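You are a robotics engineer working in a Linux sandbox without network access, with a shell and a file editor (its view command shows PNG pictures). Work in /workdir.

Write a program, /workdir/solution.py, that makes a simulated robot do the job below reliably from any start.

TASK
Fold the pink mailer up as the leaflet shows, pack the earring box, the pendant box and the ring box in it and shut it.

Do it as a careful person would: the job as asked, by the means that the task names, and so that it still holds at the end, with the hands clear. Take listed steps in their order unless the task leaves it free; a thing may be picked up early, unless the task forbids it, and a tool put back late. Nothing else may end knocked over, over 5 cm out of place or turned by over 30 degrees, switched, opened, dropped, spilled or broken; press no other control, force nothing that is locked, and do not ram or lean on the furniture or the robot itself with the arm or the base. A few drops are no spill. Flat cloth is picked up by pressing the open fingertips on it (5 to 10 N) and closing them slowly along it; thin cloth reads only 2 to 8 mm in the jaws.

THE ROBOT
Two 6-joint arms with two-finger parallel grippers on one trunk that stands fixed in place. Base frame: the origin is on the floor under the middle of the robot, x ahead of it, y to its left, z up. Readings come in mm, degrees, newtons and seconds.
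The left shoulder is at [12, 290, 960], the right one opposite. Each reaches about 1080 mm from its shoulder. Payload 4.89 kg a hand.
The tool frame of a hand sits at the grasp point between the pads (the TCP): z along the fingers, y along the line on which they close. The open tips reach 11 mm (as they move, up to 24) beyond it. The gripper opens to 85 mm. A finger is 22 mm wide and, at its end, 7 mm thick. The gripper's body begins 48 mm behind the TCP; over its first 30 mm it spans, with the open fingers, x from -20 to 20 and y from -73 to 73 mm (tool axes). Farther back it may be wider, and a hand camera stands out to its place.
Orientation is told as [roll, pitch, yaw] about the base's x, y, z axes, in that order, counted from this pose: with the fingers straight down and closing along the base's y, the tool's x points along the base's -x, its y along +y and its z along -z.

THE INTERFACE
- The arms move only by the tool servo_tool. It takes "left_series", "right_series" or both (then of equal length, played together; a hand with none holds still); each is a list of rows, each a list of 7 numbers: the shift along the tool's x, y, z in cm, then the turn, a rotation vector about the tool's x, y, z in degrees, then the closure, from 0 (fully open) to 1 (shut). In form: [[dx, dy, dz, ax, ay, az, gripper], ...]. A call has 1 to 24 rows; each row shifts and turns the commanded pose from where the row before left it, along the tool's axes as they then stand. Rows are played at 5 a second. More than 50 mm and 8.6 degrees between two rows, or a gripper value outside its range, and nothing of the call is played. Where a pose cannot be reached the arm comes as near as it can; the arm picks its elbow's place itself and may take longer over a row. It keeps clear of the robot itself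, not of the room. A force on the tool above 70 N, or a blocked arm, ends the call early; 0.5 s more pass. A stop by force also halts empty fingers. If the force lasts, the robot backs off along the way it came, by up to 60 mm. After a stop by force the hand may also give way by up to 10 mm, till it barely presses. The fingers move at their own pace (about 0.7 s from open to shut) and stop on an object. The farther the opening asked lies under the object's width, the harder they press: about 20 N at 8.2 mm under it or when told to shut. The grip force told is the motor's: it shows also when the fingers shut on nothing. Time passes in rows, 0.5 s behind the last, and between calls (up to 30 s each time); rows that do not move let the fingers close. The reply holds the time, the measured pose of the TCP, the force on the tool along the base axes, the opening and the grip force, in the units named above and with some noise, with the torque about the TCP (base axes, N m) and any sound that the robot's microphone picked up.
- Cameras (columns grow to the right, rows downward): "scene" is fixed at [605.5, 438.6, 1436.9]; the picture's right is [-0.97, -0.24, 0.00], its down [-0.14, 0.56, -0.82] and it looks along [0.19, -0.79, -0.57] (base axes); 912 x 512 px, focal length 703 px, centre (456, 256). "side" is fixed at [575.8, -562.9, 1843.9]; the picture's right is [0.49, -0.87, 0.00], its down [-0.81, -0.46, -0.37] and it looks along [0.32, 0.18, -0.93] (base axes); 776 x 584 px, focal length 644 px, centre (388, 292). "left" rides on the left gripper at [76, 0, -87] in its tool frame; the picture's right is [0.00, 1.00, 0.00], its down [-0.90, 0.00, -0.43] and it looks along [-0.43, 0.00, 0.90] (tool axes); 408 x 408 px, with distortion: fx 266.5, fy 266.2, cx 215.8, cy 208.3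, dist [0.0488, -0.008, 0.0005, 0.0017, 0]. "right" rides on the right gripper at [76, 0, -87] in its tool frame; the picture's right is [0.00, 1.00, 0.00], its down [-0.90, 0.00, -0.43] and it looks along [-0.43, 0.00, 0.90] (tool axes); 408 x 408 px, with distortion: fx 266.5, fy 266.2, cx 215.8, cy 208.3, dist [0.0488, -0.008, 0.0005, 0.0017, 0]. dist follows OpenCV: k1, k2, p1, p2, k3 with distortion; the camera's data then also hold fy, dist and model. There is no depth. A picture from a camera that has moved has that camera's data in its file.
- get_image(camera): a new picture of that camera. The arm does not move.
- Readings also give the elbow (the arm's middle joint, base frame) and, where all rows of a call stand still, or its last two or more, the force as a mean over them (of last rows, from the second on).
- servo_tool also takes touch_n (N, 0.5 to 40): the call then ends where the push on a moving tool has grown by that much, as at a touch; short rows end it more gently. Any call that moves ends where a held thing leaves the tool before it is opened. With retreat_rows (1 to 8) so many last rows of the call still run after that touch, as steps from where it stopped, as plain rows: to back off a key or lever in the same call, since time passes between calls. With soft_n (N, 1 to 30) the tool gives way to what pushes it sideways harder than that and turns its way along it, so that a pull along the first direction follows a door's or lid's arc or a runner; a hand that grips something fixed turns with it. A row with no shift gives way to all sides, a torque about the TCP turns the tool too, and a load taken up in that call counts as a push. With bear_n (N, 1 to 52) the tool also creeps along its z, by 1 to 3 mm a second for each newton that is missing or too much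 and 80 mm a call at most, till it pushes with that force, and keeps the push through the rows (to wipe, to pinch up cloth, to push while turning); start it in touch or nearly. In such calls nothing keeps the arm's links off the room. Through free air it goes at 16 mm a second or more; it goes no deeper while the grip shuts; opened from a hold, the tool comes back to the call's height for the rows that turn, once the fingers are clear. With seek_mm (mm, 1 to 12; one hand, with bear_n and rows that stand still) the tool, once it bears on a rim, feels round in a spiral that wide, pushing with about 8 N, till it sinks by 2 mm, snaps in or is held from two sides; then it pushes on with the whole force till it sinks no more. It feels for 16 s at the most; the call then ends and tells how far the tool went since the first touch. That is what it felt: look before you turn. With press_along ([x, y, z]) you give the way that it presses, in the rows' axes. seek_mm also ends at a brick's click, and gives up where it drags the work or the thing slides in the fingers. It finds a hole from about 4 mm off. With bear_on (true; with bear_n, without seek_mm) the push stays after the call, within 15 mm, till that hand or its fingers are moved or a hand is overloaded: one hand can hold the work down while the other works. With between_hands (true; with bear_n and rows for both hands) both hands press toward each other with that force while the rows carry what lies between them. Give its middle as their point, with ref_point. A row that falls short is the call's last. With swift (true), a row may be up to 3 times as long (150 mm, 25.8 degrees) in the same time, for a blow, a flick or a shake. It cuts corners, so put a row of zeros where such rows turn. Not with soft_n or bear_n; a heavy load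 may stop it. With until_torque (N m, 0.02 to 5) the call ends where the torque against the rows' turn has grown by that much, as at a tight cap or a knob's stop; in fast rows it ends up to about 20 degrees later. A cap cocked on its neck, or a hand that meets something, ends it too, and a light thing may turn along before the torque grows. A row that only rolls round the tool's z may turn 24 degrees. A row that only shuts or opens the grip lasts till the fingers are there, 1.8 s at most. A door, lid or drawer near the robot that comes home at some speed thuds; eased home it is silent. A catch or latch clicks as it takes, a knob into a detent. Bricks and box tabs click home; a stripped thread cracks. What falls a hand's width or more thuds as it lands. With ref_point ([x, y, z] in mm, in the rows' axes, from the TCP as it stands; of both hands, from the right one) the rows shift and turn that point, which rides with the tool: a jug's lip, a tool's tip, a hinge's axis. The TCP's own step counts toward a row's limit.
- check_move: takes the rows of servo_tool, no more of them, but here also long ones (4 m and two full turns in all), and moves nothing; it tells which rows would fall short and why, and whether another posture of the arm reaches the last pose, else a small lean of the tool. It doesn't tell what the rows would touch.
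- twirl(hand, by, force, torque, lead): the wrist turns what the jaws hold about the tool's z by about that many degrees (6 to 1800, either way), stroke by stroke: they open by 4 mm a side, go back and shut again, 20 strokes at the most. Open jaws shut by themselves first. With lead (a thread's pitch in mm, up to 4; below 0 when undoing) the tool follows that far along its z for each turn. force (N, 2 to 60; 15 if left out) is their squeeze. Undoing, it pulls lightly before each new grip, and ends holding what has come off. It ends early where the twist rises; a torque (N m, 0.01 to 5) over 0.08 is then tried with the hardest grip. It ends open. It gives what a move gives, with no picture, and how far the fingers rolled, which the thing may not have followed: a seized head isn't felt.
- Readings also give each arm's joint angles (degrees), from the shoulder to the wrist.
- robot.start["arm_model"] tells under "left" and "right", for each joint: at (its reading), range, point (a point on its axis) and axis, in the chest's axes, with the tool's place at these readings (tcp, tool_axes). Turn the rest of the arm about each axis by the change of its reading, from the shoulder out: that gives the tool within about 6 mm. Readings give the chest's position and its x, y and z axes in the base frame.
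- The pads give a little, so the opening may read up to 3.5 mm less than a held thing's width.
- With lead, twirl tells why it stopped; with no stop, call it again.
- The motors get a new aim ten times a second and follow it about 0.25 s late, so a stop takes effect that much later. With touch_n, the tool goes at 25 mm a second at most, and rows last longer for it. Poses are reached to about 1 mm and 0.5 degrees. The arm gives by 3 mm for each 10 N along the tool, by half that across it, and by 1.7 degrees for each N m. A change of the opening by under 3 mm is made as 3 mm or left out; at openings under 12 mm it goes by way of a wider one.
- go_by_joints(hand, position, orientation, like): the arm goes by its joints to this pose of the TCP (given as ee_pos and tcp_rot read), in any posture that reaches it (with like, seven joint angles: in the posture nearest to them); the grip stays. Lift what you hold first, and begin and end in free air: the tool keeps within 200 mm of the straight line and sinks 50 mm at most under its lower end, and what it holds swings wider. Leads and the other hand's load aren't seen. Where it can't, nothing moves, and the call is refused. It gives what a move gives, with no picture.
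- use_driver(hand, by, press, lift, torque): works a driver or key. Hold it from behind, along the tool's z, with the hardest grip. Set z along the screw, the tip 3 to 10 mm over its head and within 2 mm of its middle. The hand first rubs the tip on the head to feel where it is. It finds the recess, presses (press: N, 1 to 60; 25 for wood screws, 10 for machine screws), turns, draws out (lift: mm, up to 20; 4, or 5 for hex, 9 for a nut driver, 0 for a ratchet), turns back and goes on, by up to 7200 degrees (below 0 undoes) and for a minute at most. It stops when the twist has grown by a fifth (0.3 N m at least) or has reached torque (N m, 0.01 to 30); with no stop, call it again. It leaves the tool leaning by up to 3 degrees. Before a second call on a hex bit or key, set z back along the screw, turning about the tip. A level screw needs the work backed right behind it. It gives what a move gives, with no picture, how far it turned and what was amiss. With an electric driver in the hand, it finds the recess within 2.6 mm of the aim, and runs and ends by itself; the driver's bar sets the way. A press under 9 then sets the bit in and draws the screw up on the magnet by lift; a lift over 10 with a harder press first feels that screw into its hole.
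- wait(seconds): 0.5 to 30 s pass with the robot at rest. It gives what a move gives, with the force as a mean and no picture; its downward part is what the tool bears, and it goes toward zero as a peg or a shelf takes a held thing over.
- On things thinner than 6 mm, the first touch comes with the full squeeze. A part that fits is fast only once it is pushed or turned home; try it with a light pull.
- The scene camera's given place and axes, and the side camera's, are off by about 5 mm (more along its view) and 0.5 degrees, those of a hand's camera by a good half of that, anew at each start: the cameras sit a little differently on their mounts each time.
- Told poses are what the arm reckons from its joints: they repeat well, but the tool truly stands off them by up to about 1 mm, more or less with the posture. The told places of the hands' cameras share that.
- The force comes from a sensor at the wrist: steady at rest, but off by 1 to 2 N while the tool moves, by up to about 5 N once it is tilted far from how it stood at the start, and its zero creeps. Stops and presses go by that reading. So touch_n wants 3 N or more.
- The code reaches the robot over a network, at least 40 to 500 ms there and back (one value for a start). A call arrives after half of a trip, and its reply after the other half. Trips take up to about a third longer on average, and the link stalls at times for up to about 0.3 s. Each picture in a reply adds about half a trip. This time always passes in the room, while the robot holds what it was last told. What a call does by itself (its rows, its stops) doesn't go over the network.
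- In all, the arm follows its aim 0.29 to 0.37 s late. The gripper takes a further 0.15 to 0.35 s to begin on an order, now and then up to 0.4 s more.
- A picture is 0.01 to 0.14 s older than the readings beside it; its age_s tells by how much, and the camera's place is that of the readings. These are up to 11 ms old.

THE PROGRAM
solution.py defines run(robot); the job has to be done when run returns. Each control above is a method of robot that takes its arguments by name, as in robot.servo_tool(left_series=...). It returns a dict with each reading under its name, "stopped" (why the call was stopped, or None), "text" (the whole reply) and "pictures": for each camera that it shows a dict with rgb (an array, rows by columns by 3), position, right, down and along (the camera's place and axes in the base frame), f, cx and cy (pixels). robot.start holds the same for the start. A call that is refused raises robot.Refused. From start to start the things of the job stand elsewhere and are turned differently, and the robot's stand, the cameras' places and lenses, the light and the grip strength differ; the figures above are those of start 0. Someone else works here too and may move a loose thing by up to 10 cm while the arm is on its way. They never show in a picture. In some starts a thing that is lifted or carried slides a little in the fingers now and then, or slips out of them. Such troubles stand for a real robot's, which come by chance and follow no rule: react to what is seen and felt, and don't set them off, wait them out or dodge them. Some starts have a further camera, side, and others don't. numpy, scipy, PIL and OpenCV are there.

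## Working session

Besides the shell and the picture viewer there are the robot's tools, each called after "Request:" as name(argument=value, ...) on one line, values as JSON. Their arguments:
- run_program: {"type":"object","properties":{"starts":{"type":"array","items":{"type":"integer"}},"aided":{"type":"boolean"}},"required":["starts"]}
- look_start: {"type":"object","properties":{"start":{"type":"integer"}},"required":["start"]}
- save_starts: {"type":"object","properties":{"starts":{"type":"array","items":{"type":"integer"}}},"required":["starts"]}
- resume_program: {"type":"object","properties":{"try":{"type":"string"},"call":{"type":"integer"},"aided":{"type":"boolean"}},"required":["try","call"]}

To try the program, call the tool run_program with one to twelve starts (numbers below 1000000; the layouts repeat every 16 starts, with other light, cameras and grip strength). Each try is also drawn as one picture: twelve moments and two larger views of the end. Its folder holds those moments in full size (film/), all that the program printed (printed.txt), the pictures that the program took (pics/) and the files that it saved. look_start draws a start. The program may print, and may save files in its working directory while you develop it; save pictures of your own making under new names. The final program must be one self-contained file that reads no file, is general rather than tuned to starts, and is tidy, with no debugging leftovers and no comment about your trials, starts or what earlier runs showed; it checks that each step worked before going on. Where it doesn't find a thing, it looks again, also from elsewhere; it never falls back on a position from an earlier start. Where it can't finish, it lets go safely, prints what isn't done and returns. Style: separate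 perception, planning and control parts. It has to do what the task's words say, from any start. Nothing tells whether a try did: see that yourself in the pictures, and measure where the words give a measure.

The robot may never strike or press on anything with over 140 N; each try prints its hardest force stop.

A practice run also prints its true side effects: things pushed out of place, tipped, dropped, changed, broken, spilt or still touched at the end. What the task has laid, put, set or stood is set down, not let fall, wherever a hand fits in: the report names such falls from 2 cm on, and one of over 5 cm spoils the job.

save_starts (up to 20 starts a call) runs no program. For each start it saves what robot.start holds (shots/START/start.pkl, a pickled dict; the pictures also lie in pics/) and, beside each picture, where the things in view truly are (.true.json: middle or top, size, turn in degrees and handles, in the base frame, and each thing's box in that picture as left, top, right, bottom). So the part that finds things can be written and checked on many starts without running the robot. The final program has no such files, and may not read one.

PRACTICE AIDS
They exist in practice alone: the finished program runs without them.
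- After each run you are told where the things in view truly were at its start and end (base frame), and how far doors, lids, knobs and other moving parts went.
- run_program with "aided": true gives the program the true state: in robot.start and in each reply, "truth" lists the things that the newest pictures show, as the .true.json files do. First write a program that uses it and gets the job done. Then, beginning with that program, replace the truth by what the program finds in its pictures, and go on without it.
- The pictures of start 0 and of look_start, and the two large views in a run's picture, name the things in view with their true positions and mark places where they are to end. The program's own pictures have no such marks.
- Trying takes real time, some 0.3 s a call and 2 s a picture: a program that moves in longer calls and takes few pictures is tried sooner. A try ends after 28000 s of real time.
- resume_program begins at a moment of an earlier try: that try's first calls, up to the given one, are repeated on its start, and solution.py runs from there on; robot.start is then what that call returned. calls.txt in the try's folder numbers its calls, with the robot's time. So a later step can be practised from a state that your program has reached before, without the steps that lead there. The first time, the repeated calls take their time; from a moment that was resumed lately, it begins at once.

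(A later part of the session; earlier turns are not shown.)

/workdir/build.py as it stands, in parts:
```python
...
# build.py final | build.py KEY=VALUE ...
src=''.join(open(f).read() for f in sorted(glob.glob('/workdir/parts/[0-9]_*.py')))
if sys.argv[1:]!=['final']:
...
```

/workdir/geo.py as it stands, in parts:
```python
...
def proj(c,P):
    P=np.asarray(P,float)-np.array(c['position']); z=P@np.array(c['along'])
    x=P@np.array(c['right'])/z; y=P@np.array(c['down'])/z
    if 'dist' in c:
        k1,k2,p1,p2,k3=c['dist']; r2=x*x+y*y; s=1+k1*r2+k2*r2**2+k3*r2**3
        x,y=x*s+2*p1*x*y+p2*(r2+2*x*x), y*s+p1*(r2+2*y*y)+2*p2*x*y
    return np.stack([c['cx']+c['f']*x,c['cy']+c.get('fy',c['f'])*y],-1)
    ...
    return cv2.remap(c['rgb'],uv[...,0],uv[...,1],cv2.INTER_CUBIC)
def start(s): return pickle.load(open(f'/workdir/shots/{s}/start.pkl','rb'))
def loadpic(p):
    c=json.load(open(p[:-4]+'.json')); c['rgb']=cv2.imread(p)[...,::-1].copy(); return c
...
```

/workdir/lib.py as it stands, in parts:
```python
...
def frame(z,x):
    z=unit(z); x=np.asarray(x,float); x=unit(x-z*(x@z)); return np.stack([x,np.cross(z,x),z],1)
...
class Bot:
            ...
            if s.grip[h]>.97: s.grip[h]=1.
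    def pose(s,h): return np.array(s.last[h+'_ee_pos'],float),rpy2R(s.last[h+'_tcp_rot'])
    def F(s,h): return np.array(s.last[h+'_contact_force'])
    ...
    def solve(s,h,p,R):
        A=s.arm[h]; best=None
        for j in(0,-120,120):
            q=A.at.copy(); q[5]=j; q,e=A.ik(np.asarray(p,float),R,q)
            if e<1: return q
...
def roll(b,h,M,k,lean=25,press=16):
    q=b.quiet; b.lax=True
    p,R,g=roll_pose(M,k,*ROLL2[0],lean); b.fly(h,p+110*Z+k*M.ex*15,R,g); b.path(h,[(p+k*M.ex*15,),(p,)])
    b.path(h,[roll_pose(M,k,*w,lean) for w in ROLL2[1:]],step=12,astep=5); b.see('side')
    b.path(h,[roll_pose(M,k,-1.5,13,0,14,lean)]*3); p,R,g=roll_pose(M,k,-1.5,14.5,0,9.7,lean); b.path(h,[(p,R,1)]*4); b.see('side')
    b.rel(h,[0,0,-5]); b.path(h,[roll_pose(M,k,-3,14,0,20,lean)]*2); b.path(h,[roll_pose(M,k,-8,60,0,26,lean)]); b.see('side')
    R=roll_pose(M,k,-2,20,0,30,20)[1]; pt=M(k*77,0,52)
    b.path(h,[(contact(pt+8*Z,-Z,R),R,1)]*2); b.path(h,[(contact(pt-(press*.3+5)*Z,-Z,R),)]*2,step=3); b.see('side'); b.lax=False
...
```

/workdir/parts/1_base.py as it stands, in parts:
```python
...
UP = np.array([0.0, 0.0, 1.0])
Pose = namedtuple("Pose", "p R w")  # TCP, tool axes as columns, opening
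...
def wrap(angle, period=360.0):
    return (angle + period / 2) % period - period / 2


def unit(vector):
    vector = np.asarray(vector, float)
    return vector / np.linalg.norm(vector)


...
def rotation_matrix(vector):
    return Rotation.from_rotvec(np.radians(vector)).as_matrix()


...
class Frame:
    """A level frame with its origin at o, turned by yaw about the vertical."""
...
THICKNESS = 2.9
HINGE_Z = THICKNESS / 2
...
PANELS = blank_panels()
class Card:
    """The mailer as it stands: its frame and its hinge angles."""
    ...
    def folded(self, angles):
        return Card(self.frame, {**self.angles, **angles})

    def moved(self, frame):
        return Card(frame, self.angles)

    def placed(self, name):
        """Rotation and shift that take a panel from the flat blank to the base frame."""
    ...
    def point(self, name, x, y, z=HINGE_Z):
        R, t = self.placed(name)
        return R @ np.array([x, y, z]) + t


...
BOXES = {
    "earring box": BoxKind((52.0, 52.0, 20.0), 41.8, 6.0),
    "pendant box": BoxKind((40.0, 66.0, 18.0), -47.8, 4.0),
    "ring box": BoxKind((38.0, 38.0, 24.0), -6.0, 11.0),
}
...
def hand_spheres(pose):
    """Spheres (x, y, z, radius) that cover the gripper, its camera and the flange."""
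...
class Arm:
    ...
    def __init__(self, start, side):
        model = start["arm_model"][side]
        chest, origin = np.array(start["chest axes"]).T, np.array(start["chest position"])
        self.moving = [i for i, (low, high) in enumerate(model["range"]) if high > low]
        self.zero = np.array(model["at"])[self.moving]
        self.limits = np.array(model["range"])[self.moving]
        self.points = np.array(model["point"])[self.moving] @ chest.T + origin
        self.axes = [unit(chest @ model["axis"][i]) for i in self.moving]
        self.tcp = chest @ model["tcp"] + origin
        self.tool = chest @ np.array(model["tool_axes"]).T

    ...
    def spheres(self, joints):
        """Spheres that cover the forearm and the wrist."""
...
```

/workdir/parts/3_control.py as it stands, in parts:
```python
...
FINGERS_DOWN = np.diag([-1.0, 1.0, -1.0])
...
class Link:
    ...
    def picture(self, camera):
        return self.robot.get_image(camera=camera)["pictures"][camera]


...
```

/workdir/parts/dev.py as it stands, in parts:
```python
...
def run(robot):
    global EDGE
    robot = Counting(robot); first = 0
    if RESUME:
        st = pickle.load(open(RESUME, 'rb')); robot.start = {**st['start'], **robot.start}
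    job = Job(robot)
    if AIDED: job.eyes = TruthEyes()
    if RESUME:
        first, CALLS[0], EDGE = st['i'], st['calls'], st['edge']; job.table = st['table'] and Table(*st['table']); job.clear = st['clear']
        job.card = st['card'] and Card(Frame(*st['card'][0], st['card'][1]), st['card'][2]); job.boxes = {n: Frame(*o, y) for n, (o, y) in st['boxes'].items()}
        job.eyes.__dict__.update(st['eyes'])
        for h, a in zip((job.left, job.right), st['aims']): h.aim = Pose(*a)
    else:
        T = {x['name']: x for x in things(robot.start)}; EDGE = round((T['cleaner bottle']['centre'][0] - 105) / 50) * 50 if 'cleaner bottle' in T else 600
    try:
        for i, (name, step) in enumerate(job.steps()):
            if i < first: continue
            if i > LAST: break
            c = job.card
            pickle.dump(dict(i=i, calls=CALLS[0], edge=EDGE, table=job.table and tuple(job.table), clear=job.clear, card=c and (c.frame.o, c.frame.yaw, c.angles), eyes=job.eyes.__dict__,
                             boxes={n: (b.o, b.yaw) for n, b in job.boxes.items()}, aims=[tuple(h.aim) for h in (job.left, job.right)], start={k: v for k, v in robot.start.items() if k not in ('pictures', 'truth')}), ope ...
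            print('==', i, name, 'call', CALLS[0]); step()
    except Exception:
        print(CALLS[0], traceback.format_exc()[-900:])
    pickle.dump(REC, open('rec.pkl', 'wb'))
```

View /workdir/pics/a.png

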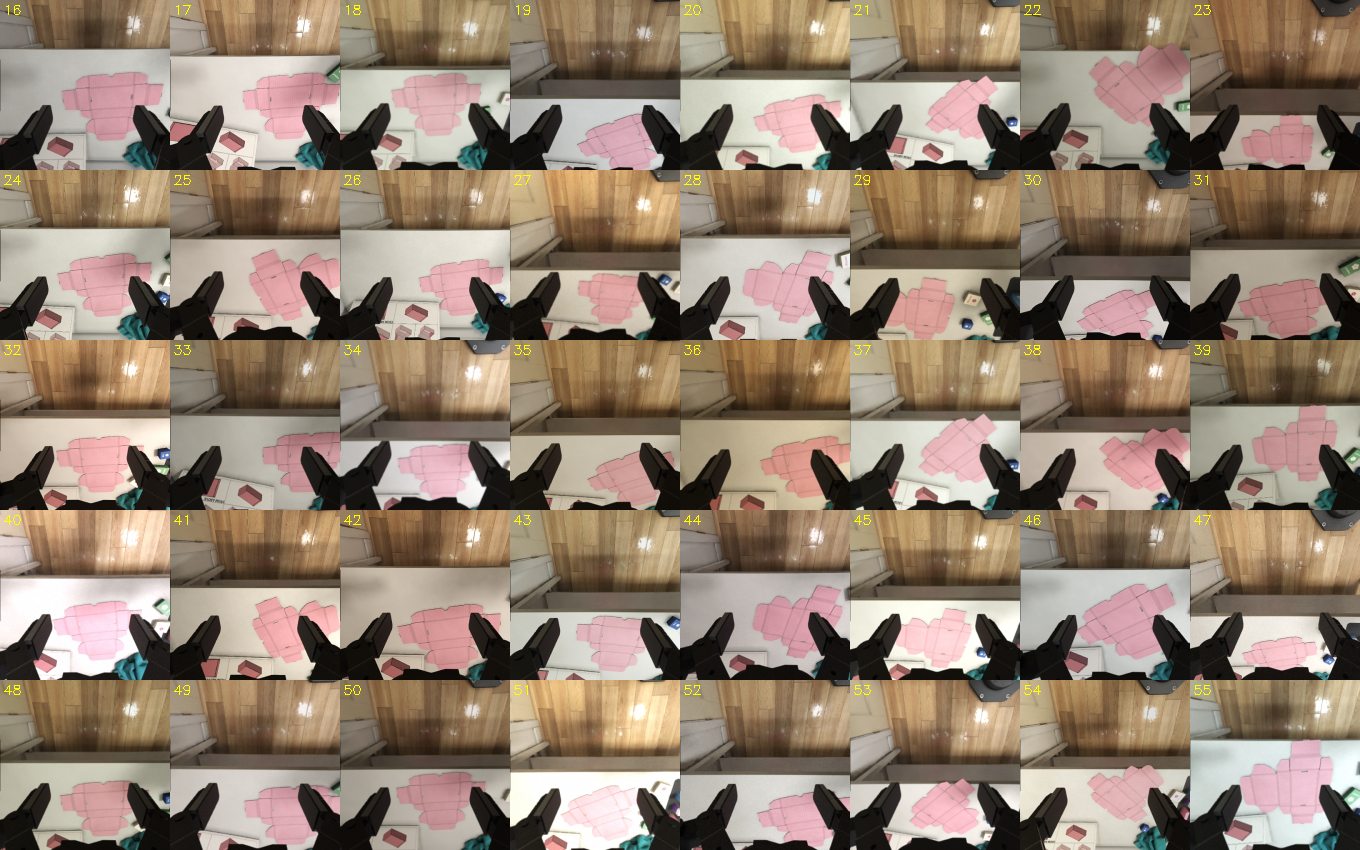

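```bash
cd /workdir && cat > t.py <<'E'
import json,glob,numpy as np,cv2
from geo import *
np.set_printoptions(suppress=True,precision=2,linewidth=170)
def white(rgb):
    p=cv2.blur(rgb,(3,3))[::3,::3].reshape(-1,3).astype(float); g=p[:,1]; lo,hi=np.percentile(g,(88,98)); return np.median(p[(g>=lo)&(g<=hi)],0)
out={}
for s in range(56):
    T={}
    for f in glob.glob(f'shots/{s}/pics/*.true.json'):
        t=json.load(open(f))
        for x in (t['things'] if isinstance(t,dict) else t): T[x['name']]=x
    for cam in('right','left'):
        c=loadpic(f'shots/{s}/pics/000_{cam}.png'); W=white(c['rgb']); t=json.load(open(f'shots/{s}/pics/000_{cam}.true.json')); names=[x['name'] for x in (t['things'] if isinstance(t,dict) else t)]
        def col(P):
            u,v=proj(c,P); 
            if not(5<u<400 and 5<v<(250 if abs(u-210)>70 else 380)): return None
            return np.median(c['rgb'][int(v)-1:int(v)+2,int(u)-1:int(u)+2].reshape(-1,3),0)/W
        def add(k,P):
            x=col(P)
            if x is not None: out.setdefault(k,[]).append([x.max(),(x[0]-x[1])/x.max(),(x[2]-x[1])/x.max(),s])
        if cam=='right':
            out.setdefault('W',[]).append([W[1]/255,W[0]/W[1]-1,W[2]/W[1]-1,s])
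            add('pink',np.array(T['pink mailer']['centre'])+[10,0,2])
            for y in(-200,-300,-500,-600): add('wood',[150,y,0])
            for y in(-700,-750): add('table',[720,y,740])
        for n in('earring box','pendant box','ring box'):
            if n in names:
                x=T[n]; a=np.radians(x['yaw']); R=np.array([[np.cos(a),-np.sin(a)],[np.sin(a),np.cos(a)]])
                for d in((.33,.33),(-.33,.33),(.33,-.33),(-.33,-.33)): add(n,[*(R@(np.array(d)*x['size'][:2])+x['centre'][:2]),x['foot_top_z'][1]])
for k,v in out.items():
    v=np.array(v); print(k,len(v),'\n',np.percentile(v[:,:3],(0,5,25,50,75,95,100),axis=0).T)
v=np.array(out['pink']); print(v[np.argsort(v[:,1])[:4]])
E
python3 t.py
```

```text
W 56 
 [[ 0.64  0.69  0.75  0.83  0.87  0.95  1.  ]
 [-0.04 -0.02  0.    0.02  0.06  0.08  0.14]
 [-0.17 -0.11 -0.07 -0.05 -0.03 -0.    0.  ]]
pink 45 
 [[0.9  1.   1.06 1.08 1.09 1.12 1.14]
 [0.06 0.15 0.19 0.22 0.24 0.26 0.28]
 [0.02 0.06 0.06 0.07 0.08 0.08 0.09]]
earring box 141 
 [[ 0.11  0.88  1.    1.07  1.11  1.18  1.23]
 [-0.05 -0.04 -0.02  0.    0.02  0.1   0.16]
 [-0.36 -0.07 -0.04 -0.    0.02  0.05  0.07]]
pendant box 60 
 [[ 0.46  0.56  0.64  0.76  0.86  0.9   0.94]
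 [-0.33 -0.32 -0.28 -0.26 -0.24 -0.19 -0.09]
 [-0.26 -0.24 -0.23 -0.21 -0.18 -0.14 -0.12]]
ring box 28 
 [[ 0.2   0.62  0.76  0.8   0.82  0.91  0.95]
 [-0.2  -0.2  -0.19 -0.16 -0.11 -0.03  0.04]
 [-0.03  0.01  0.23  0.39  0.41  0.46  0.47]]
table 41 
 [[ 0.78  0.82  0.87  0.91  0.94  1.01  1.09]
 [-0.03 -0.01 -0.    0.    0.01  0.01  0.02]
 [-0.03 -0.03 -0.02 -0.01 -0.01  0.    0.01]]
wood 47 
 [[ 0.53  0.61  0.68  0.74  0.83  0.91  1.  ]
 [ 0.1   0.13  0.15  0.17  0.2   0.21  0.22]
 [-0.25 -0.24 -0.22 -0.21 -0.2  -0.2  -0.18]]
[[ 1.    0.06  0.02 51.  ]
 [ 1.    0.13  0.08 40.  ]
 [ 1.02  0.15  0.06 45.  ]
 [ 1.06  0.16  0.07 34.  ]]
```

```bash
cd /workdir/parts && cat > 2_perception.py <<'E'
# =============================================================================
# Perception
# =============================================================================

Table = namedtuple("Table", "z edge")  # height of the top, x of the front edge


class Shot:
    """A white-balanced picture of the hand's camera, with the parts that the robot hides."""

    def __init__(self, picture, robot_spheres):
        self.told_place = np.array(picture["position"], float)
        self.told_axes = np.array([picture["right"], picture["down"], picture["along"]], float).T
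        self.focal = np.array([picture["f"], picture.get("fy", picture["f"])], float)
        self.centre = np.array([picture["cx"], picture["cy"]], float)
        self.distortion = np.array(picture.get("dist", np.zeros(5)), float)
        self.mount(np.zeros(6))

        rgb = cv2.GaussianBlur(np.asarray(picture["rgb"], np.float32), (0, 0), 0.6)
        self.size = rgb.shape[1::-1]
        pixels = rgb[::3, ::3].reshape(-1, 3)
        low, high = np.percentile(pixels[:, 1], (88, 98))
        self.rgb = rgb / np.median(pixels[(pixels[:, 1] >= low) & (pixels[:, 1] <= high)], axis=0)
        self.bright = self.rgb.max(axis=2)
        self.red = (self.rgb[..., 0] - self.rgb[..., 1]) / (self.bright + 0.03)
        self.blue = (self.rgb[..., 2] - self.rgb[..., 1]) / (self.bright + 0.03)
        self.open = self._open_view(robot_spheres)

        pink = np.minimum(self.red, 0.75 * self.red + 2 * self.blue) * (self.bright > 0.1)
        clearly = pink[(pink > 0.04) & (self.open > 0)]
        level = np.clip(np.median(clearly), 0.07, 0.22) if clearly.size else 0.2
        self.pink = np.clip(pink / level, 0, 1).astype(np.float32)

    def mount(self, error):
        """Corrects the camera's told place by a shift and a turn in its own axes."""
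        self.place = self.told_place + self.told_axes @ error[:3]
        self.axes = self.told_axes @ rotation_matrix(error[3:])

    def _open_view(self, spheres):
        u, v = np.meshgrid(*(np.arange(1.5, size, 4) for size in self.size))
        rays = np.dstack([(u - self.centre[0]) / self.focal[0], (v - self.centre[1]) / self.focal[1], np.ones_like(u)])
        rays /= np.linalg.norm(rays, axis=2, keepdims=True)
        centres, radii = (spheres[:, :3] - self.place) @ self.axes, spheres[:, 3] + 2.5
        outside = np.linalg.norm(centres, axis=1) > radii + 12
        centres, radii = centres[outside], radii[outside]
        along = rays @ centres.T
        hidden = ((along > 0) & ((centres ** 2).sum(axis=1) - along ** 2 < radii ** 2)).any(axis=2)
        view = cv2.resize((~hidden).astype(np.float32), self.size, interpolation=cv2.INTER_NEAREST)
        return cv2.erode(view, np.ones((7, 7)), borderType=cv2.BORDER_CONSTANT, borderValue=0)

    def project(self, points):
        local = (np.asarray(points) - self.place) @ self.axes
        flat = np.clip(local[..., :2] / np.maximum(local[..., 2:], 1.0), -1.5, 1.5)
        x, y = flat[..., 0], flat[..., 1]
        k1, k2, p1, p2, k3 = self.distortion
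        r2 = x * x + y * y
        radial = 1 + r2 * (k1 + r2 * (k2 + r2 * k3))
        return self.centre + self.focal * np.stack([x * radial + 2 * p1 * x * y + p2 * (r2 + 2 * x * x),
                                                    y * radial + 2 * p2 * x * y + p1 * (r2 + 2 * y * y)], axis=-1)


def sample(image, pixels):
    """The image's values at pixel places of any shape; 0 outside it."""
    flat = np.asarray(pixels, np.float32).reshape(-1, 2)
    padded = np.resize(flat, (-(-len(flat) // 256) * 256 or 256, 2)).reshape(-1, 256, 2)
    values = cv2.remap(image, padded, None, cv2.INTER_LINEAR)
    return values.reshape(-1, *image.shape[2:])[:len(flat)].reshape(np.shape(pixels)[:-1] + image.shape[2:])


class Plan:
    """A level grid over the table, rows along x and columns along y."""

    def __init__(self, z, cell, xs=(420, 1240), ys=(-1000, 150)):
        self.cell, self.origin = cell, np.array([xs[0], ys[0]], float)
        x, y = np.meshgrid(np.arange(*xs, cell), np.arange(*ys, cell), indexing="ij")
        self.points = np.dstack([x, y, np.full(x.shape, z)]).astype(float)

    def of(self, shot, image):
        """A shot's image laid on the grid, and where the shot covers the grid."""
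        pixels = shot.project(self.points)
        return sample(image, pixels), sample(shot.open, pixels) > 0.9

    def at(self, image, points):
        return sample(image, ((np.asarray(points)[..., :2] - self.origin) / self.cell)[..., ::-1])


# ---- the mailer

def rim_samples(outline):
    """Points along an outline, and the outward direction at each."""
    corners = np.array(outline, float)
    after = np.roll(corners, -1, axis=0)
    sense = np.sign((corners[:, 0] * after[:, 1] - corners[:, 1] * after[:, 0]).sum())
    points, normals = [], []
    for a, b in zip(corners, after):
        count = max(1, round(np.linalg.norm(b - a) / 4))
        points += [a + (b - a) * (i + 0.5) / count for i in range(count)]
        normals += [sense * unit([b[1] - a[1], a[0] - b[0]])] * count
    return np.array(points), np.array(normals)


RIMS = {name: rim_samples(panel.outline) for name, panel in PANELS.items()}
HINGES = [name for name, panel in PANELS.items() if panel.parent]


def facing_points(card, name, shot, points):
    """Points of a panel's outline in the base frame, on the face that the camera sees."""
    R, t = card.placed(name)
    face = THICKNESS if (shot.place - t) @ R[:, 2] > HINGE_Z else 0.0
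    return np.c_[points, np.full(len(points), face)] @ R.T + t


def silhouette(card, shot):
    mask = np.zeros((2 * shot.size[1], 2 * shot.size[0]), np.uint8)
    for name, panel in PANELS.items():
        faces = [facing_points(card, name, shot, panel.outline)]
        if panel.parent:
            root = [p for p in panel.outline if abs(np.dot(np.subtract(p, panel.hinge), panel.outward)) < 0.01]
            faces.append(np.array([card.point(part, *p, z) for part in (name, panel.parent)
                                   for p in root for z in (0, THICKNESS)]))
        polygons = [np.round((2 * shot.project(face) + 0.5) * 16).astype(np.int32) for face in faces]
        for polygon in polygons[:1] + [cv2.convexHull(fold) for fold in polygons[1:]]:
            cv2.fillPoly(mask, [polygon], 1, shift=4)
    return cv2.resize(mask.astype(np.float32), shot.size, interpolation=cv2.INTER_AREA)


def outline_points(card, shot):
    """Points of the card that make its outline in a shot: places, panels, pixels and outward pixel directions."""
    points, owners, tangents, outs = [], [], [], []
    for name, (rim, normals) in RIMS.items():
        R = card.placed(name)[0]
        points.append(facing_points(card, name, shot, rim))
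        tangents.append(normals[:, ::-1] * [-1, 1] @ R[:, :2].T)
        outs.append(normals @ R[:, :2].T)
        owners += [name] * len(rim)
    points, tangents, outs = np.vstack(points), np.vstack(tangents), np.vstack(outs)
    pixels = shot.project(points)
    normals = (shot.project(points + tangents) - pixels)[:, ::-1] * [-1, 1]
    normals *= np.sign((normals * (shot.project(points + outs) - pixels)).sum(axis=1, keepdims=True))
    length = np.linalg.norm(normals, axis=1)
    normals /= np.maximum(length, 1e-6)[:, None]
    across = pixels[:, None] + normals[:, None] * np.array([-3, -1.3, 1.3, 3])[:, None]
    mask = sample(silhouette(card, shot), across)
    keep = (mask[:, :2].min(axis=1) > 0.7) & (mask[:, 2:].max(axis=1) < 0.3) & (length > 0.15) \
        & (sample(shot.open, across).min(axis=1) > 0.9)
    return points[keep], np.array(owners)[keep], pixels[keep], normals[keep]


def pink_edges(shot, pixels, normals, reach):
    """How far out along each normal the pink ends, and how clearly."""
    offsets = np.arange(-reach - 2, reach + 2.1, 0.5)
    profile = sample(shot.pink, pixels[:, None] + normals[:, None] * offsets[:, None])
    count = len(offsets) - 8
    step = sum(profile[:, i:i + count] - profile[:, 8 - i:8 - i + count] for i in range(1, 4)) / 3
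    offsets = offsets[4:-4]
    best = np.clip(np.argmax(step * (1 - 0.5 * (offsets / reach) ** 2), axis=1), 1, count - 2)
    before, peak, after = (step[np.arange(len(best)), best + i] for i in (-1, 0, 1))
    return offsets[best] + 0.5 * np.clip((before - after) / np.minimum(2 * (before + after - 2 * peak), -1e-6), -1, 1), peak


def moves_with(name, hinge):
    return name is not None and (name == hinge or moves_with(PANELS[name].parent, hinge))


CARRIED = {hinge: [name for name in PANELS if moves_with(name, hinge)] for hinge in HINGES}


def outline_equations(card, shot, reach):
    """Misfits of the outline in pixels, their clearness, and their change with each unknown.

    The unknowns: x, y, z, yaw, the hinge angles, the mount's six errors, and the outline's swell.
    """
    points, owners, pixels, normals = outline_points(card, shot)
    misfit, clearness = pink_edges(shot, pixels, normals, reach)
    slope = np.stack([((shot.project(points + 0.1 * axis) - pixels) * normals).sum(axis=1) / 0.1
                      for axis in np.eye(3)], axis=1)

    def turning(axis, pivot):
        return (slope * np.cross(axis, points - pivot)).sum(axis=1) * math.radians(1)

    columns = [*slope.T, turning(UP, card.frame.o)]
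    for name in HINGES:
        parent, hinge, outward, _ = PANELS[name]
        axis = card.placed(parent)[0] @ [outward[1], -outward[0], 0]
        columns.append(turning(axis, card.point(parent, *hinge)) * np.isin(owners, CARRIED[name]))
    columns += [-slope @ axis for axis in shot.axes.T] + [-turning(axis, shot.place) for axis in shot.axes.T]
    return misfit, clearness, np.stack(columns + [np.ones(len(points))], axis=1)


def fit_outline(shots, card, mount, spreads, calibrating=False):
    """Fits the card, and when calibrating its height and the camera's mount, to the pink outlines.

    Gives the card, the mount and the share of the outline that fits.
    """
    start = np.r_[card.frame.o, card.frame.yaw, [card.angle(name) for name in HINGES], mount, 0.0]
    spread = np.r_[100, 100, spreads.get("z", 1e-3), 100, [spreads[name] for name in HINGES],
                   np.array([4, 4, 4, 0.4, 0.4, 0.4]) * (1 if calibrating else 1e-4), 0.4]
    values, share = start.copy(), 0.0
    for reach in (14, 14, 9, 9, 5, 5, 3, 3, 3):
        parts = [outline_equations(card, shot, reach) for shot in shots]
        misfit, clearness, J = (np.concatenate(part) for part in zip(*parts))
        if len(misfit) < 25:
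            return card, mount, 0.0
        misfit, step = misfit - values[-1], np.zeros(len(values))
        for scale in (0.5 * reach, 0.3 * reach, 0.2 * reach):
            weight = (clearness > 0.3) / (1 + ((misfit - J @ step) / scale) ** 2) ** 2 / (0.3 * reach) ** 2
            step = np.linalg.solve((J.T * weight) @ J + np.diag(spread ** -2.0),
                                   (J.T * weight) @ misfit + (start - values) / spread ** 2)
        values += step
        card, mount = Card(Frame(*values[:4]), zip(HINGES, values[4:-7])), values[-7:-1]
        for shot in shots:
            shot.mount(mount)
        share = float(np.mean((clearness > 0.3) & (abs(misfit - J @ step) < 1.3)))
    return card, mount, share


def agreement(card, shots):
    """Pink pixels that the card covers, less the others that it covers."""
    return sum(float((silhouette(card, shot) * (2 * shot.pink - 1) * shot.open).sum()) for shot in shots)


def search_card(shots, card, yaws):
    """The frame, among all places and the given yaws, at which the card covers the pink best."""
    plan = Plan(card.frame.o[2] + THICKNESS, 5.0)
    layers = [plan.of(shot, shot.pink) for shot in shots]
    pink = sum((2 * image - 1) * seen for image, seen in layers) / np.maximum(1, sum(seen for _, seen in layers))
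    half = 52
    pink = np.pad(pink, half).astype(np.float32)
    best = (-np.inf, card.frame)
    for yaw in yaws:
        turned = card.moved(Frame(*card.frame.o, yaw))
        stamp = np.zeros((2 * half + 1, 2 * half + 1), np.float32)
        for name, panel in PANELS.items():
            corners = np.array([turned.point(name, *p) for p in panel.outline])
            rays = corners - shots[0].place
            shadow = shots[0].place + rays * (plan.points[0, 0, 2] - shots[0].place[2]) / rays[:, 2:]
            cells = (shadow - card.frame.o)[:, 1::-1] / plan.cell + half
            cv2.fillPoly(stamp, [np.round(cells * 16).astype(np.int32)], 1.0, shift=4)
        _, score, _, (column, row) = cv2.minMaxLoc(cv2.matchTemplate(pink, stamp, cv2.TM_CCORR))
        if score > best[0]:
            best = (score, Frame(*plan.points[row, column, :2], card.frame.o[2], yaw))
    return card.moved(best[1])


# ---- the small boxes

def box_colours(shot, name):
    """Where a shot shows the colour that marks the box, and where the colour of its top."""
    if name == "pendant box":
        mark = top = (shot.red < -0.12) & (shot.blue < -0.09) & (shot.blue < 0.45 * shot.red)
    elif name == "ring box":
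        mark = top = (shot.blue > 0.2) & (shot.red < -0.03) & (shot.blue > -1.3 * shot.red)
    else:
        top = (abs(shot.red) < 0.07) & (shot.blue < 0.09) & (shot.blue > -0.2) & (shot.bright > 0.62)
        mark = (shot.red > 0.3) & (shot.blue > -0.05) & (shot.bright > 0.4)
    return tuple((mask & (shot.bright > 0.15)).astype(np.float32) for mask in (mark, top))


def placed_points(poses, z, points):
    """Points of a box for each of the poses (x, y, yaw)."""
    c, s = np.cos(np.radians(poses[:, 2:])), np.sin(np.radians(poses[:, 2:]))
    x, y, height = np.transpose(points)
    return np.dstack([poses[:, :1] + c * x - s * y, poses[:, 1:2] + s * x + c * y, z + height + 0 * c])


def box_scores(shot, name, poses, z, colours, width):
    """How well the box's top, at each pose, has the right colour and a sharp rim all round."""
    half_x, half_y, height = np.array(BOXES[name].size) * [0.5, 0.5, 1]
    rim, normals = rim_samples([(-half_x, -half_y), (half_x, -half_y), (half_x, half_y), (-half_x, half_y)])
    inner, outer, band, beyond = (shot.project(placed_points(poses, z, np.c_[rim + normals * d, np.full(len(rim), height)]))
                                  for d in (-width, width, -3.5, 2 * width + 1))
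    inside, seen = sample(shot.rgb, inner), sample(shot.open, outer)
    if name == "earring box":
        step = (inside - sample(shot.rgb, outer))[..., 1]
    else:
        step = np.linalg.norm(inside - sample(shot.rgb, outer), axis=2)
    edge = np.tanh(step / 0.25) * seen
    return edge.mean(axis=1) * (0.2 + 0.8 * sample(colours[1], band).mean(axis=1))


def fit_box(shot, name, middle, z):
    """The best pose of the box near a place, and its score."""
    colours = box_colours(shot, name)
    pixel = np.linalg.norm(np.r_[middle, z] - shot.place) / shot.focal[0]
    best, score = np.array([*middle, 0.0]), 0.0
    for shift, spin, width in ((np.arange(-12, 13, 3), np.arange(0, 180, 7.5), 2.2),
                               (np.arange(-3, 3.1, 1), np.arange(-6, 6.1, 2), 1.4),
                               (np.arange(-1, 1.1, 0.25), np.arange(-2, 2.1, 0.5), 1.0)):
        poses = best + np.array(np.meshgrid(shift, shift, spin)).reshape(3, -1).T
        scores = box_scores(shot, name, poses, z, colours, max(width, 1.1 * pixel))
        best, score = poses[scores.argmax()], float(scores.max())
    return Frame(*best[:2], z, best[2]), score


def search_box(shot, name, z):
    """Tries the box on every patch of its marking colour; gives the best pose and its score."""
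    size = BOXES[name].size
    plan = Plan(z + size[2], 2.0)
    mark, seen = plan.of(shot, box_colours(shot, name)[0])
    span = 7 if name == "earring box" else int(min(size[:2]) / plan.cell)
    cover = cv2.GaussianBlur(cv2.blur(mark * seen, (span, span)), (0, 0), span / 5)
    if name == "earring box":
        top = plan.of(shot, box_colours(shot, name)[1])[0]
        cover *= cv2.blur(top, (17, 17)) > 0.4
    found = (None, 0.0)
    for _ in range(4):
        _, peak, _, (column, row) = cv2.minMaxLoc(cover)
        if peak < 0.25:
            break
        cv2.circle(cover, (column, row), 15, 0, -1)
        found = max(found, fit_box(shot, name, plan.points[row, column, :2], z), key=lambda fit: fit[1])
    return found


# ---- the table

def front_edge(shots, z):
    """Where the bright table top begins, seen from the robot."""
    plan = Plan(z, 1.0, xs=(400, 850), ys=(-800, -200))
    rises = np.zeros(len(plan.points) - 6)
    for shot in shots:
        light, seen = plan.of(shot, shot.rgb.min(axis=2))
        rises += (np.clip(light[6:] - light[:-6], -0.25, 0.25) * (seen[6:] & seen[:-6])).sum(axis=1)
    near_top = np.flatnonzero(rises > 0.9 * rises.max())
    return float(plan.points[3:, 0, 0][near_top].mean())


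def clutter(shot, points):
    """How much each point on the table is covered by something that is neither table nor blank."""
    plain = (abs(shot.red) < 0.08) & (abs(shot.blue) < 0.1)
    blank = (shot.pink > 0.6) & (shot.red < 0.33) & (shot.bright > 0.6)
    cover = np.where(blank | (plain & (shot.bright > 0.45)), 0.0, np.where(plain, 0.3, 1.0)).astype(np.float32)
    pixels = shot.project(points)
    seen = sample(shot.open, pixels)
    return sample(cover, pixels) * seen + 0.3 * (1 - seen)


class Eyes:
    """Finds the things in shots of the right hand's camera, whose mount it calibrates on the flat blank."""

    FITS = 0.62

    def __init__(self):
        self.mount = np.zeros(6)

    def shot(self, picture, robot_spheres):
        shot = Shot(picture, robot_spheres)
        shot.mount(self.mount)
        return shot

    def find_blank(self, shots, z):
        """The flat blank anywhere on a table of about this height, or None."""
        spreads = dict.fromkeys(HINGES, 0.3)
        card = search_card(shots, Card(Frame(800, -400, z, 0)), range(0, 360, 4))
        card, _, share = fit_outline(shots, card, self.mount, {**spreads, "z": 30})
        return card if share > 0.4 else None

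    def calibrate(self, shots, card):
        """Calibrates on shots of the flat blank from several sides; gives the blank, or None."""
        card, mount, share = fit_outline(shots, card, self.mount, dict.fromkeys(HINGES, 0.3), calibrating=True)
        if share > 0.8:
            self.mount = mount
        for shot in shots:
            shot.mount(self.mount)
        return card if share > 0.8 else None

    def fit_card(self, shots, guess, doubtful=()):
        """The mailer, near the guess or elsewhere, with the doubtful hinges at any angle; or None."""
        spreads = {name: 20 if name in doubtful else 0.7 if abs(guess.angle(name)) < 3 else 3 for name in HINGES}
        card, _, share = fit_outline(shots, guess, self.mount, spreads)
        if share < 0.8:
            flat = all(abs(angle) < 10 for angle in guess.angles.values())
            yaws = guess.frame.yaw + (np.arange(0, 360, 4) if flat else np.arange(-60, 61, 4))
            found = search_card(shots, search_card(shots, guess, yaws), yaws)
            card, _, share = max((card, None, share), fit_outline(shots, found, self.mount, spreads), key=lambda fit: fit[2])
        changed = {}
        for name in doubtful:
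            scores = {angle: agreement(card.folded({name: angle}), shots) for angle in range(0, 91, 10)}
            angle = max(scores, key=scores.get)
            if scores[angle] > agreement(card, shots) + 60:
                changed[name] = angle
        if changed:
            card, _, share = fit_outline(shots, card.folded(changed), self.mount, spreads)
        self.share = share
        return card if share > self.FITS else None

    def find_box(self, shots, name, z):
        """A box standing at height z, or None."""
        box, score = max((search_box(shot, name, z) for shot in shots), key=lambda fit: fit[1])
        self.score = score
        return box if score > 0.3 else None


E
cd /workdir && cat > pt.py <<'E'
import glob,json,pickle,numpy as np,cv2,time,sys
src=''.join(open(f).read() for f in sorted(glob.glob('/workdir/parts/[0-9]_*.py'))); exec(compile(src,'sol','exec'))
np.set_printoptions(suppress=True,precision=2,linewidth=170)
def truth(s,cam='*'):
    T={}
    for f in glob.glob(f'/workdir/shots/{s}/pics/000_{cam}.true.json'):
        t=json.load(open(f))
        for x in (t['things'] if isinstance(t,dict) else t): T[x['name']]=x
    return T
def start_shot(s,cam):
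    st=pickle.load(open(f'/workdir/shots/{s}/start.pkl','rb')); sp=[]
    for h in('left','right'):
        R=Rotation.from_euler('xyz',st[h+'_tcp_rot'],degrees=True).as_matrix()@FINGERS_DOWN; sp.append(hand_spheres(Pose(np.array(st[h+'_ee_pos']),R,85.)))
    return Shot(st['pictures'][cam],np.vstack(sp))
def draw(shot,card=None,boxes={},k=1.5,text=''):
    im=cv2.resize(np.clip(shot.rgb*210*(.55+.45*shot.open[...,None]),0,255).astype(np.uint8)[...,::-1],None,fx=k,fy=k,interpolation=cv2.INTER_CUBIC).copy()
    if card:
        p,o,px,n=outline_points(card,shot); d,c=pink_edges(shot,px,n,3)
        for q,dd,cc in zip(px,d,c): cv2.circle(im,tuple(np.round(((q+.5)*k-.5)*16).astype(int)),16,(0,160,0) if abs(dd)<1.3 and cc>.3 else (0,0,255),-1,cv2.LINE_AA,4)
    for n,b in boxes.items():
        if b is None: continue
        s=BOXES[n].size; P=shot.project(np.array([b(x*s[0]/2,y*s[1]/2,s[2]) for x,y in((1,1),(1,-1),(-1,-1),(-1,1))]))
        cv2.polylines(im,[np.round(((P+.5)*k-.5)*16).astype(np.int32)],True,(255,0,255),1,cv2.LINE_AA,4)
    cv2.putText(im,text,(4,16),0,.5,(0,255,255),1); return im
def sheet(ims,n=3):
    ims=ims+[np.zeros_like(ims[0])]*(-len(ims)%n); cv2.imwrite('/workdir/pics/a.png',np.vstack([np.hstack(ims[i:i+n]) for i in range(0,len(ims),n)]))
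E
cat > t.py <<'E'
from pt import *
E=Eyes(); ims=[]; t0=time.time()
for s in range(56):
    sh=start_shot(s,'right'); T=truth(s); m=T['pink mailer']; c=search_card([sh],Card(Frame(800,-400,740,0)),range(0,360,4)); c,_,share=fit_outline([sh],c,np.zeros(6),dict.fromkeys(HINGES,.3))
    e=np.r_[c.frame.o[:2]-m['centre'][:2],wrap(c.frame.yaw-m['yaw'])]
    print(s,e.round(0).astype(int),round(share,2),round(front_edge([sh],740)),end=' | ' if s%4<3 else '\n')
    if s in(16,22,51,55): ims.append(draw(sh,c,text=str(s)))
sheet(ims,2); print(time.time()-t0)
E
python3 t.py
```

```text
0 [-3 -1  0] 0.97 644 | 1 [-3  0  0] 0.97 591 | 2 [-3 -4  0] 0.98 594 | 3 [-1  3  0] 0.99 648
4 [-1 -3  0] 0.9 596 | 5 [-1 -1 -1] 0.98 595 | 6 [-1  0  0] 0.95 594 | 7 [-1  0  0] 0.95 644
8 [-3 -3  0] 0.89 592 | 9 [ 1 -2  0] 0.95 596 | 10 [-6 -4  0] 0.97 591 | 11 [ 0 -3  0] 0.97 622
12 [-5 -2  0] 0.95 643 | 13 [-4 -7  0] 0.9 595 | 14 [ 2  0 -1] 0.98 598 | 15 [ 1 -2  0] 0.97 559
16 [-5  4  0] 0.96 640 | 17 [1 3 0] 0.97 596 | 18 [-2 -3  0] 0.96 593 | 19 [4 1 0] 0.91 646
20 [-6  2  0] 0.96 591 | 21 [-4 -4  0] 0.98 594 | 22 [-5 -1  0] 0.93 590 | 23 [-5 -6  0] 0.93 628
24 [ 0 -2  0] 0.96 594 | 25 [-5 -1  0] 0.95 592 | 26 [ 3 -1  0] 0.97 598 | 27 [-8 -4  0] 0.99 638
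28 [-2  1  1] 0.94 644 | 29 [ 3 -1  0] 0.95 596 | 30 [0 1 0] 0.98 596 | 31 [-5 -3  1] 0.95 591
32 [-3  0  0] 0.98 648 | 33 [ 4  4 -1] 0.94 597 | 34 [-9  0  0] 0.94 588 | 35 [-3 -4  0] 0.96 643
36 [5 1 0] 0.95 598 | 37 [-4  0 -1] 0.98 592 | 38 [0 8 0] 0.9 596 | 39 [-6  3  0] 0.95 642
40 [-5  2  0] 1.0 594 | 41 [ 2 -3  0] 0.95 596 | 42 [-2  0  0] 0.95 594 | 43 [5 1 0] 0.93 630
44 [-3  0  1] 0.89 645 | 45 [-7 -4  0] 0.93 592 | 46 [-1  8  0] 0.96 596 | 47 [-8 -1  1] 0.79 590
48 [-7 -4  0] 0.97 641 | 49 [-5 -5 -1] 0.95 590 | 50 [-2 -1  1] 0.97 595 | 51 [ 0 -2  0] 0.9 648
52 [-5  5  0] 0.81 592 | 53 [-5 -3 -1] 0.99 590 | 54 [ 4 -1  0] 0.92 597 | 55 [ 1 -2  0] 0.93 645
12.566797256469727
```

View /workdir/pics/a.png

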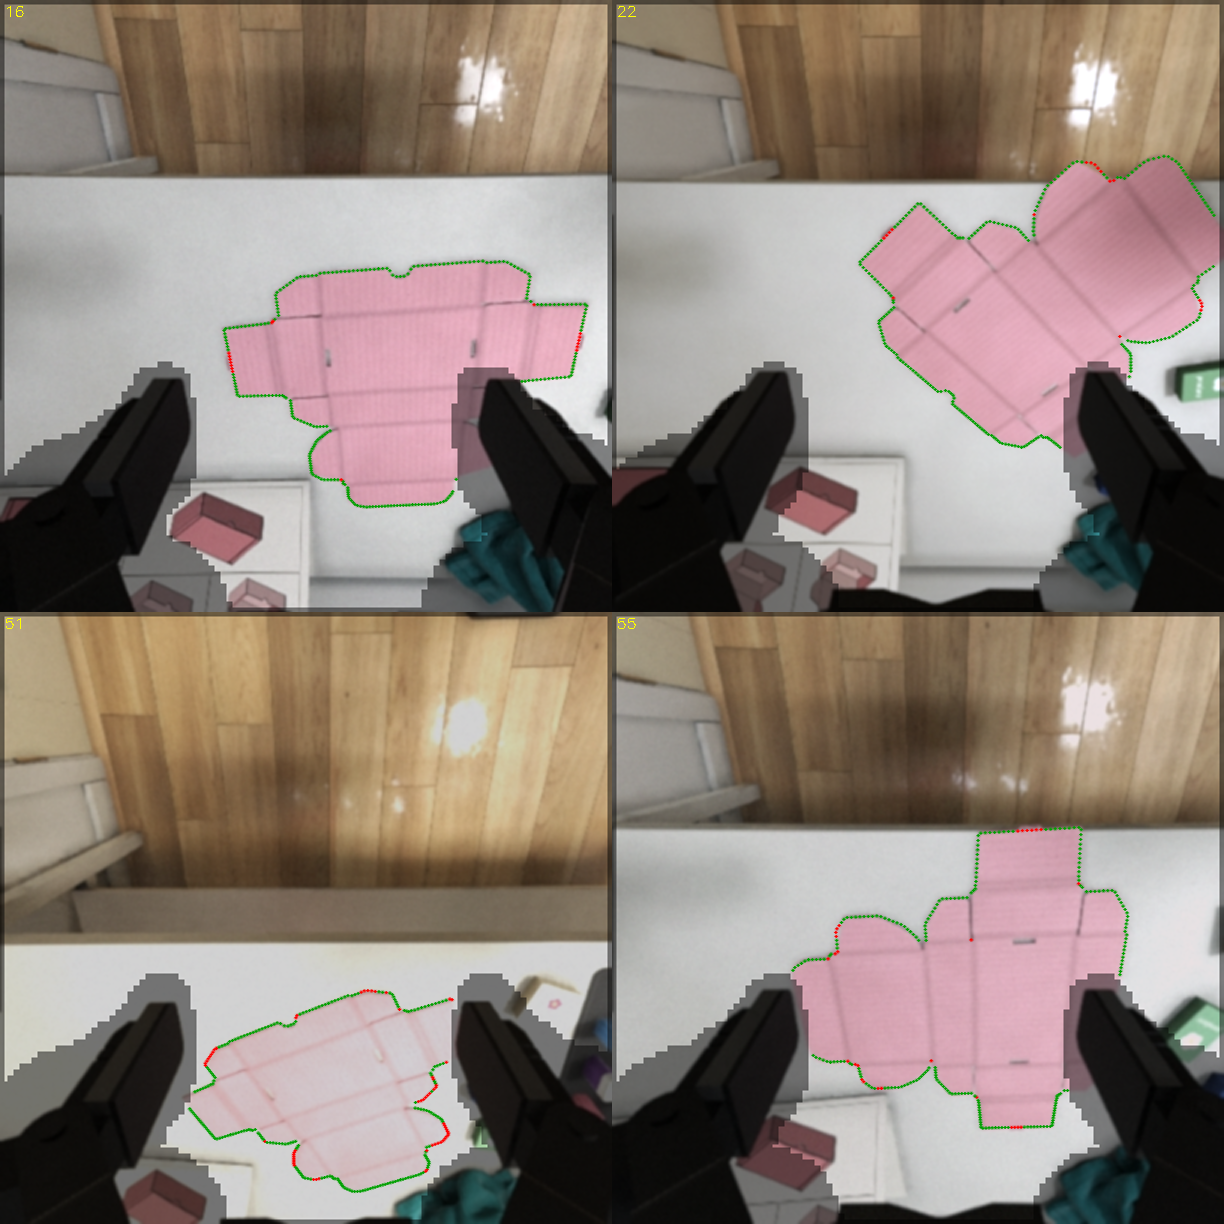

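```bash
cd /workdir && cat > t.py <<'E'
from pt import *
k=3; X,Y=np.meshgrid(np.arange(0,195,1/k),np.arange(-105,242,1/k)); acc=0; n=0
for s in range(56):
    sh=start_shot(s,'right'); c=search_card([sh],Card(Frame(800,-400,740,0)),range(0,360,4)); c,_,share=fit_outline([sh],c,np.zeros(6),dict.fromkeys(HINGES,.1),calibrating=True)
    if share<.93: continue
    for m in(1,-1):
        P=np.dstack([m*X,Y,X*0+2.9])@c.frame.R.T+c.frame.o; px=sh.project(P); w=(sample(sh.open,px)>.99)/np.linalg.norm(P-sh.place,axis=2)**6*1e15
        acc=acc+sample(sh.pink,px)*w; n=n+w
A=acc/np.maximum(n,1e-9)
cs,_=cv2.findContours((cv2.resize(A,None,fx=2,fy=2,interpolation=cv2.INTER_CUBIC)>.55).astype(np.uint8),cv2.RETR_EXTERNAL,cv2.CHAIN_APPROX_NONE); c=max(cs,key=len)
print(((cv2.approxPolyDP(c,2.6,True)[:,0]-.5)/2/k+[0,-105]).round(1).tolist())
im=cv2.cvtColor((A*200).astype(np.uint8),cv2.COLOR_GRAY2BGR)
for p in PANELS.values(): cv2.polylines(im,[np.round((np.array(p.outline)+[0,105])*k).astype(np.int32)],True,(0,0,255),1)
cv2.imwrite('pics/a.png',np.ascontiguousarray(im.transpose(1,0,2)))
E
python3 t.py
```

```text
[[98.9, -93.6], [84.6, -94.9], [76.9, -97.1], [16.6, -97.1], [11.8, -95.9], [7.8, -90.4], [5.2, -88.2], [-0.1, -86.9], [-0.1, 233.8], [46.9, 233.2], [55.1, 230.9], [62.2, 225.2], [65.2, 220.4], [67.2, 213.4], [67.6, 198.8], [68.2, 195.1], [72.6, 190.2], [74.2, 185.9], [78.8, 182.9], [105.9, 173.2], [108.9, 171.6], [110.9, 168.2], [111.2, 145.6], [110.9, 140.8], [109.9, 137.6], [104.9, 128.1], [97.9, 117.2], [89.2, 107.4], [80.6, 100.6], [79.9, 99.1], [80.2, 98.1], [83.8, 95.2], [96.6, 93.9], [101.6, 92.6], [119.8, 82.2], [123.1, 79.6], [124.2, 77.9], [124.8, 75.4], [124.9, 60.2], [123.8, 53.6], [124.9, 51.6], [130.2, 50.2], [133.9, 47.4], [136.2, 46.6], [178.2, 43.9], [182.1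, 42.9], [183.6, 40.9], [183.9, 15.4], [184.6, 11.1], [186.8, 6.1], [186.9, -3.1], [186.2, -7.6], [184.1, -13.8], [184.1, -35.9], [183.1, -41.9], [181.9, -43.1], [179.1, -43.9], [137.1, -46.6], [133.9, -47.6], [130.4, -50.2], [125.6, -51.6], [124.1, -53.6], [124.9, -57.9], [125.1, -73.1], [123.8, -78.9], [116.9, -83.9], [103.6, -91.6]]
```

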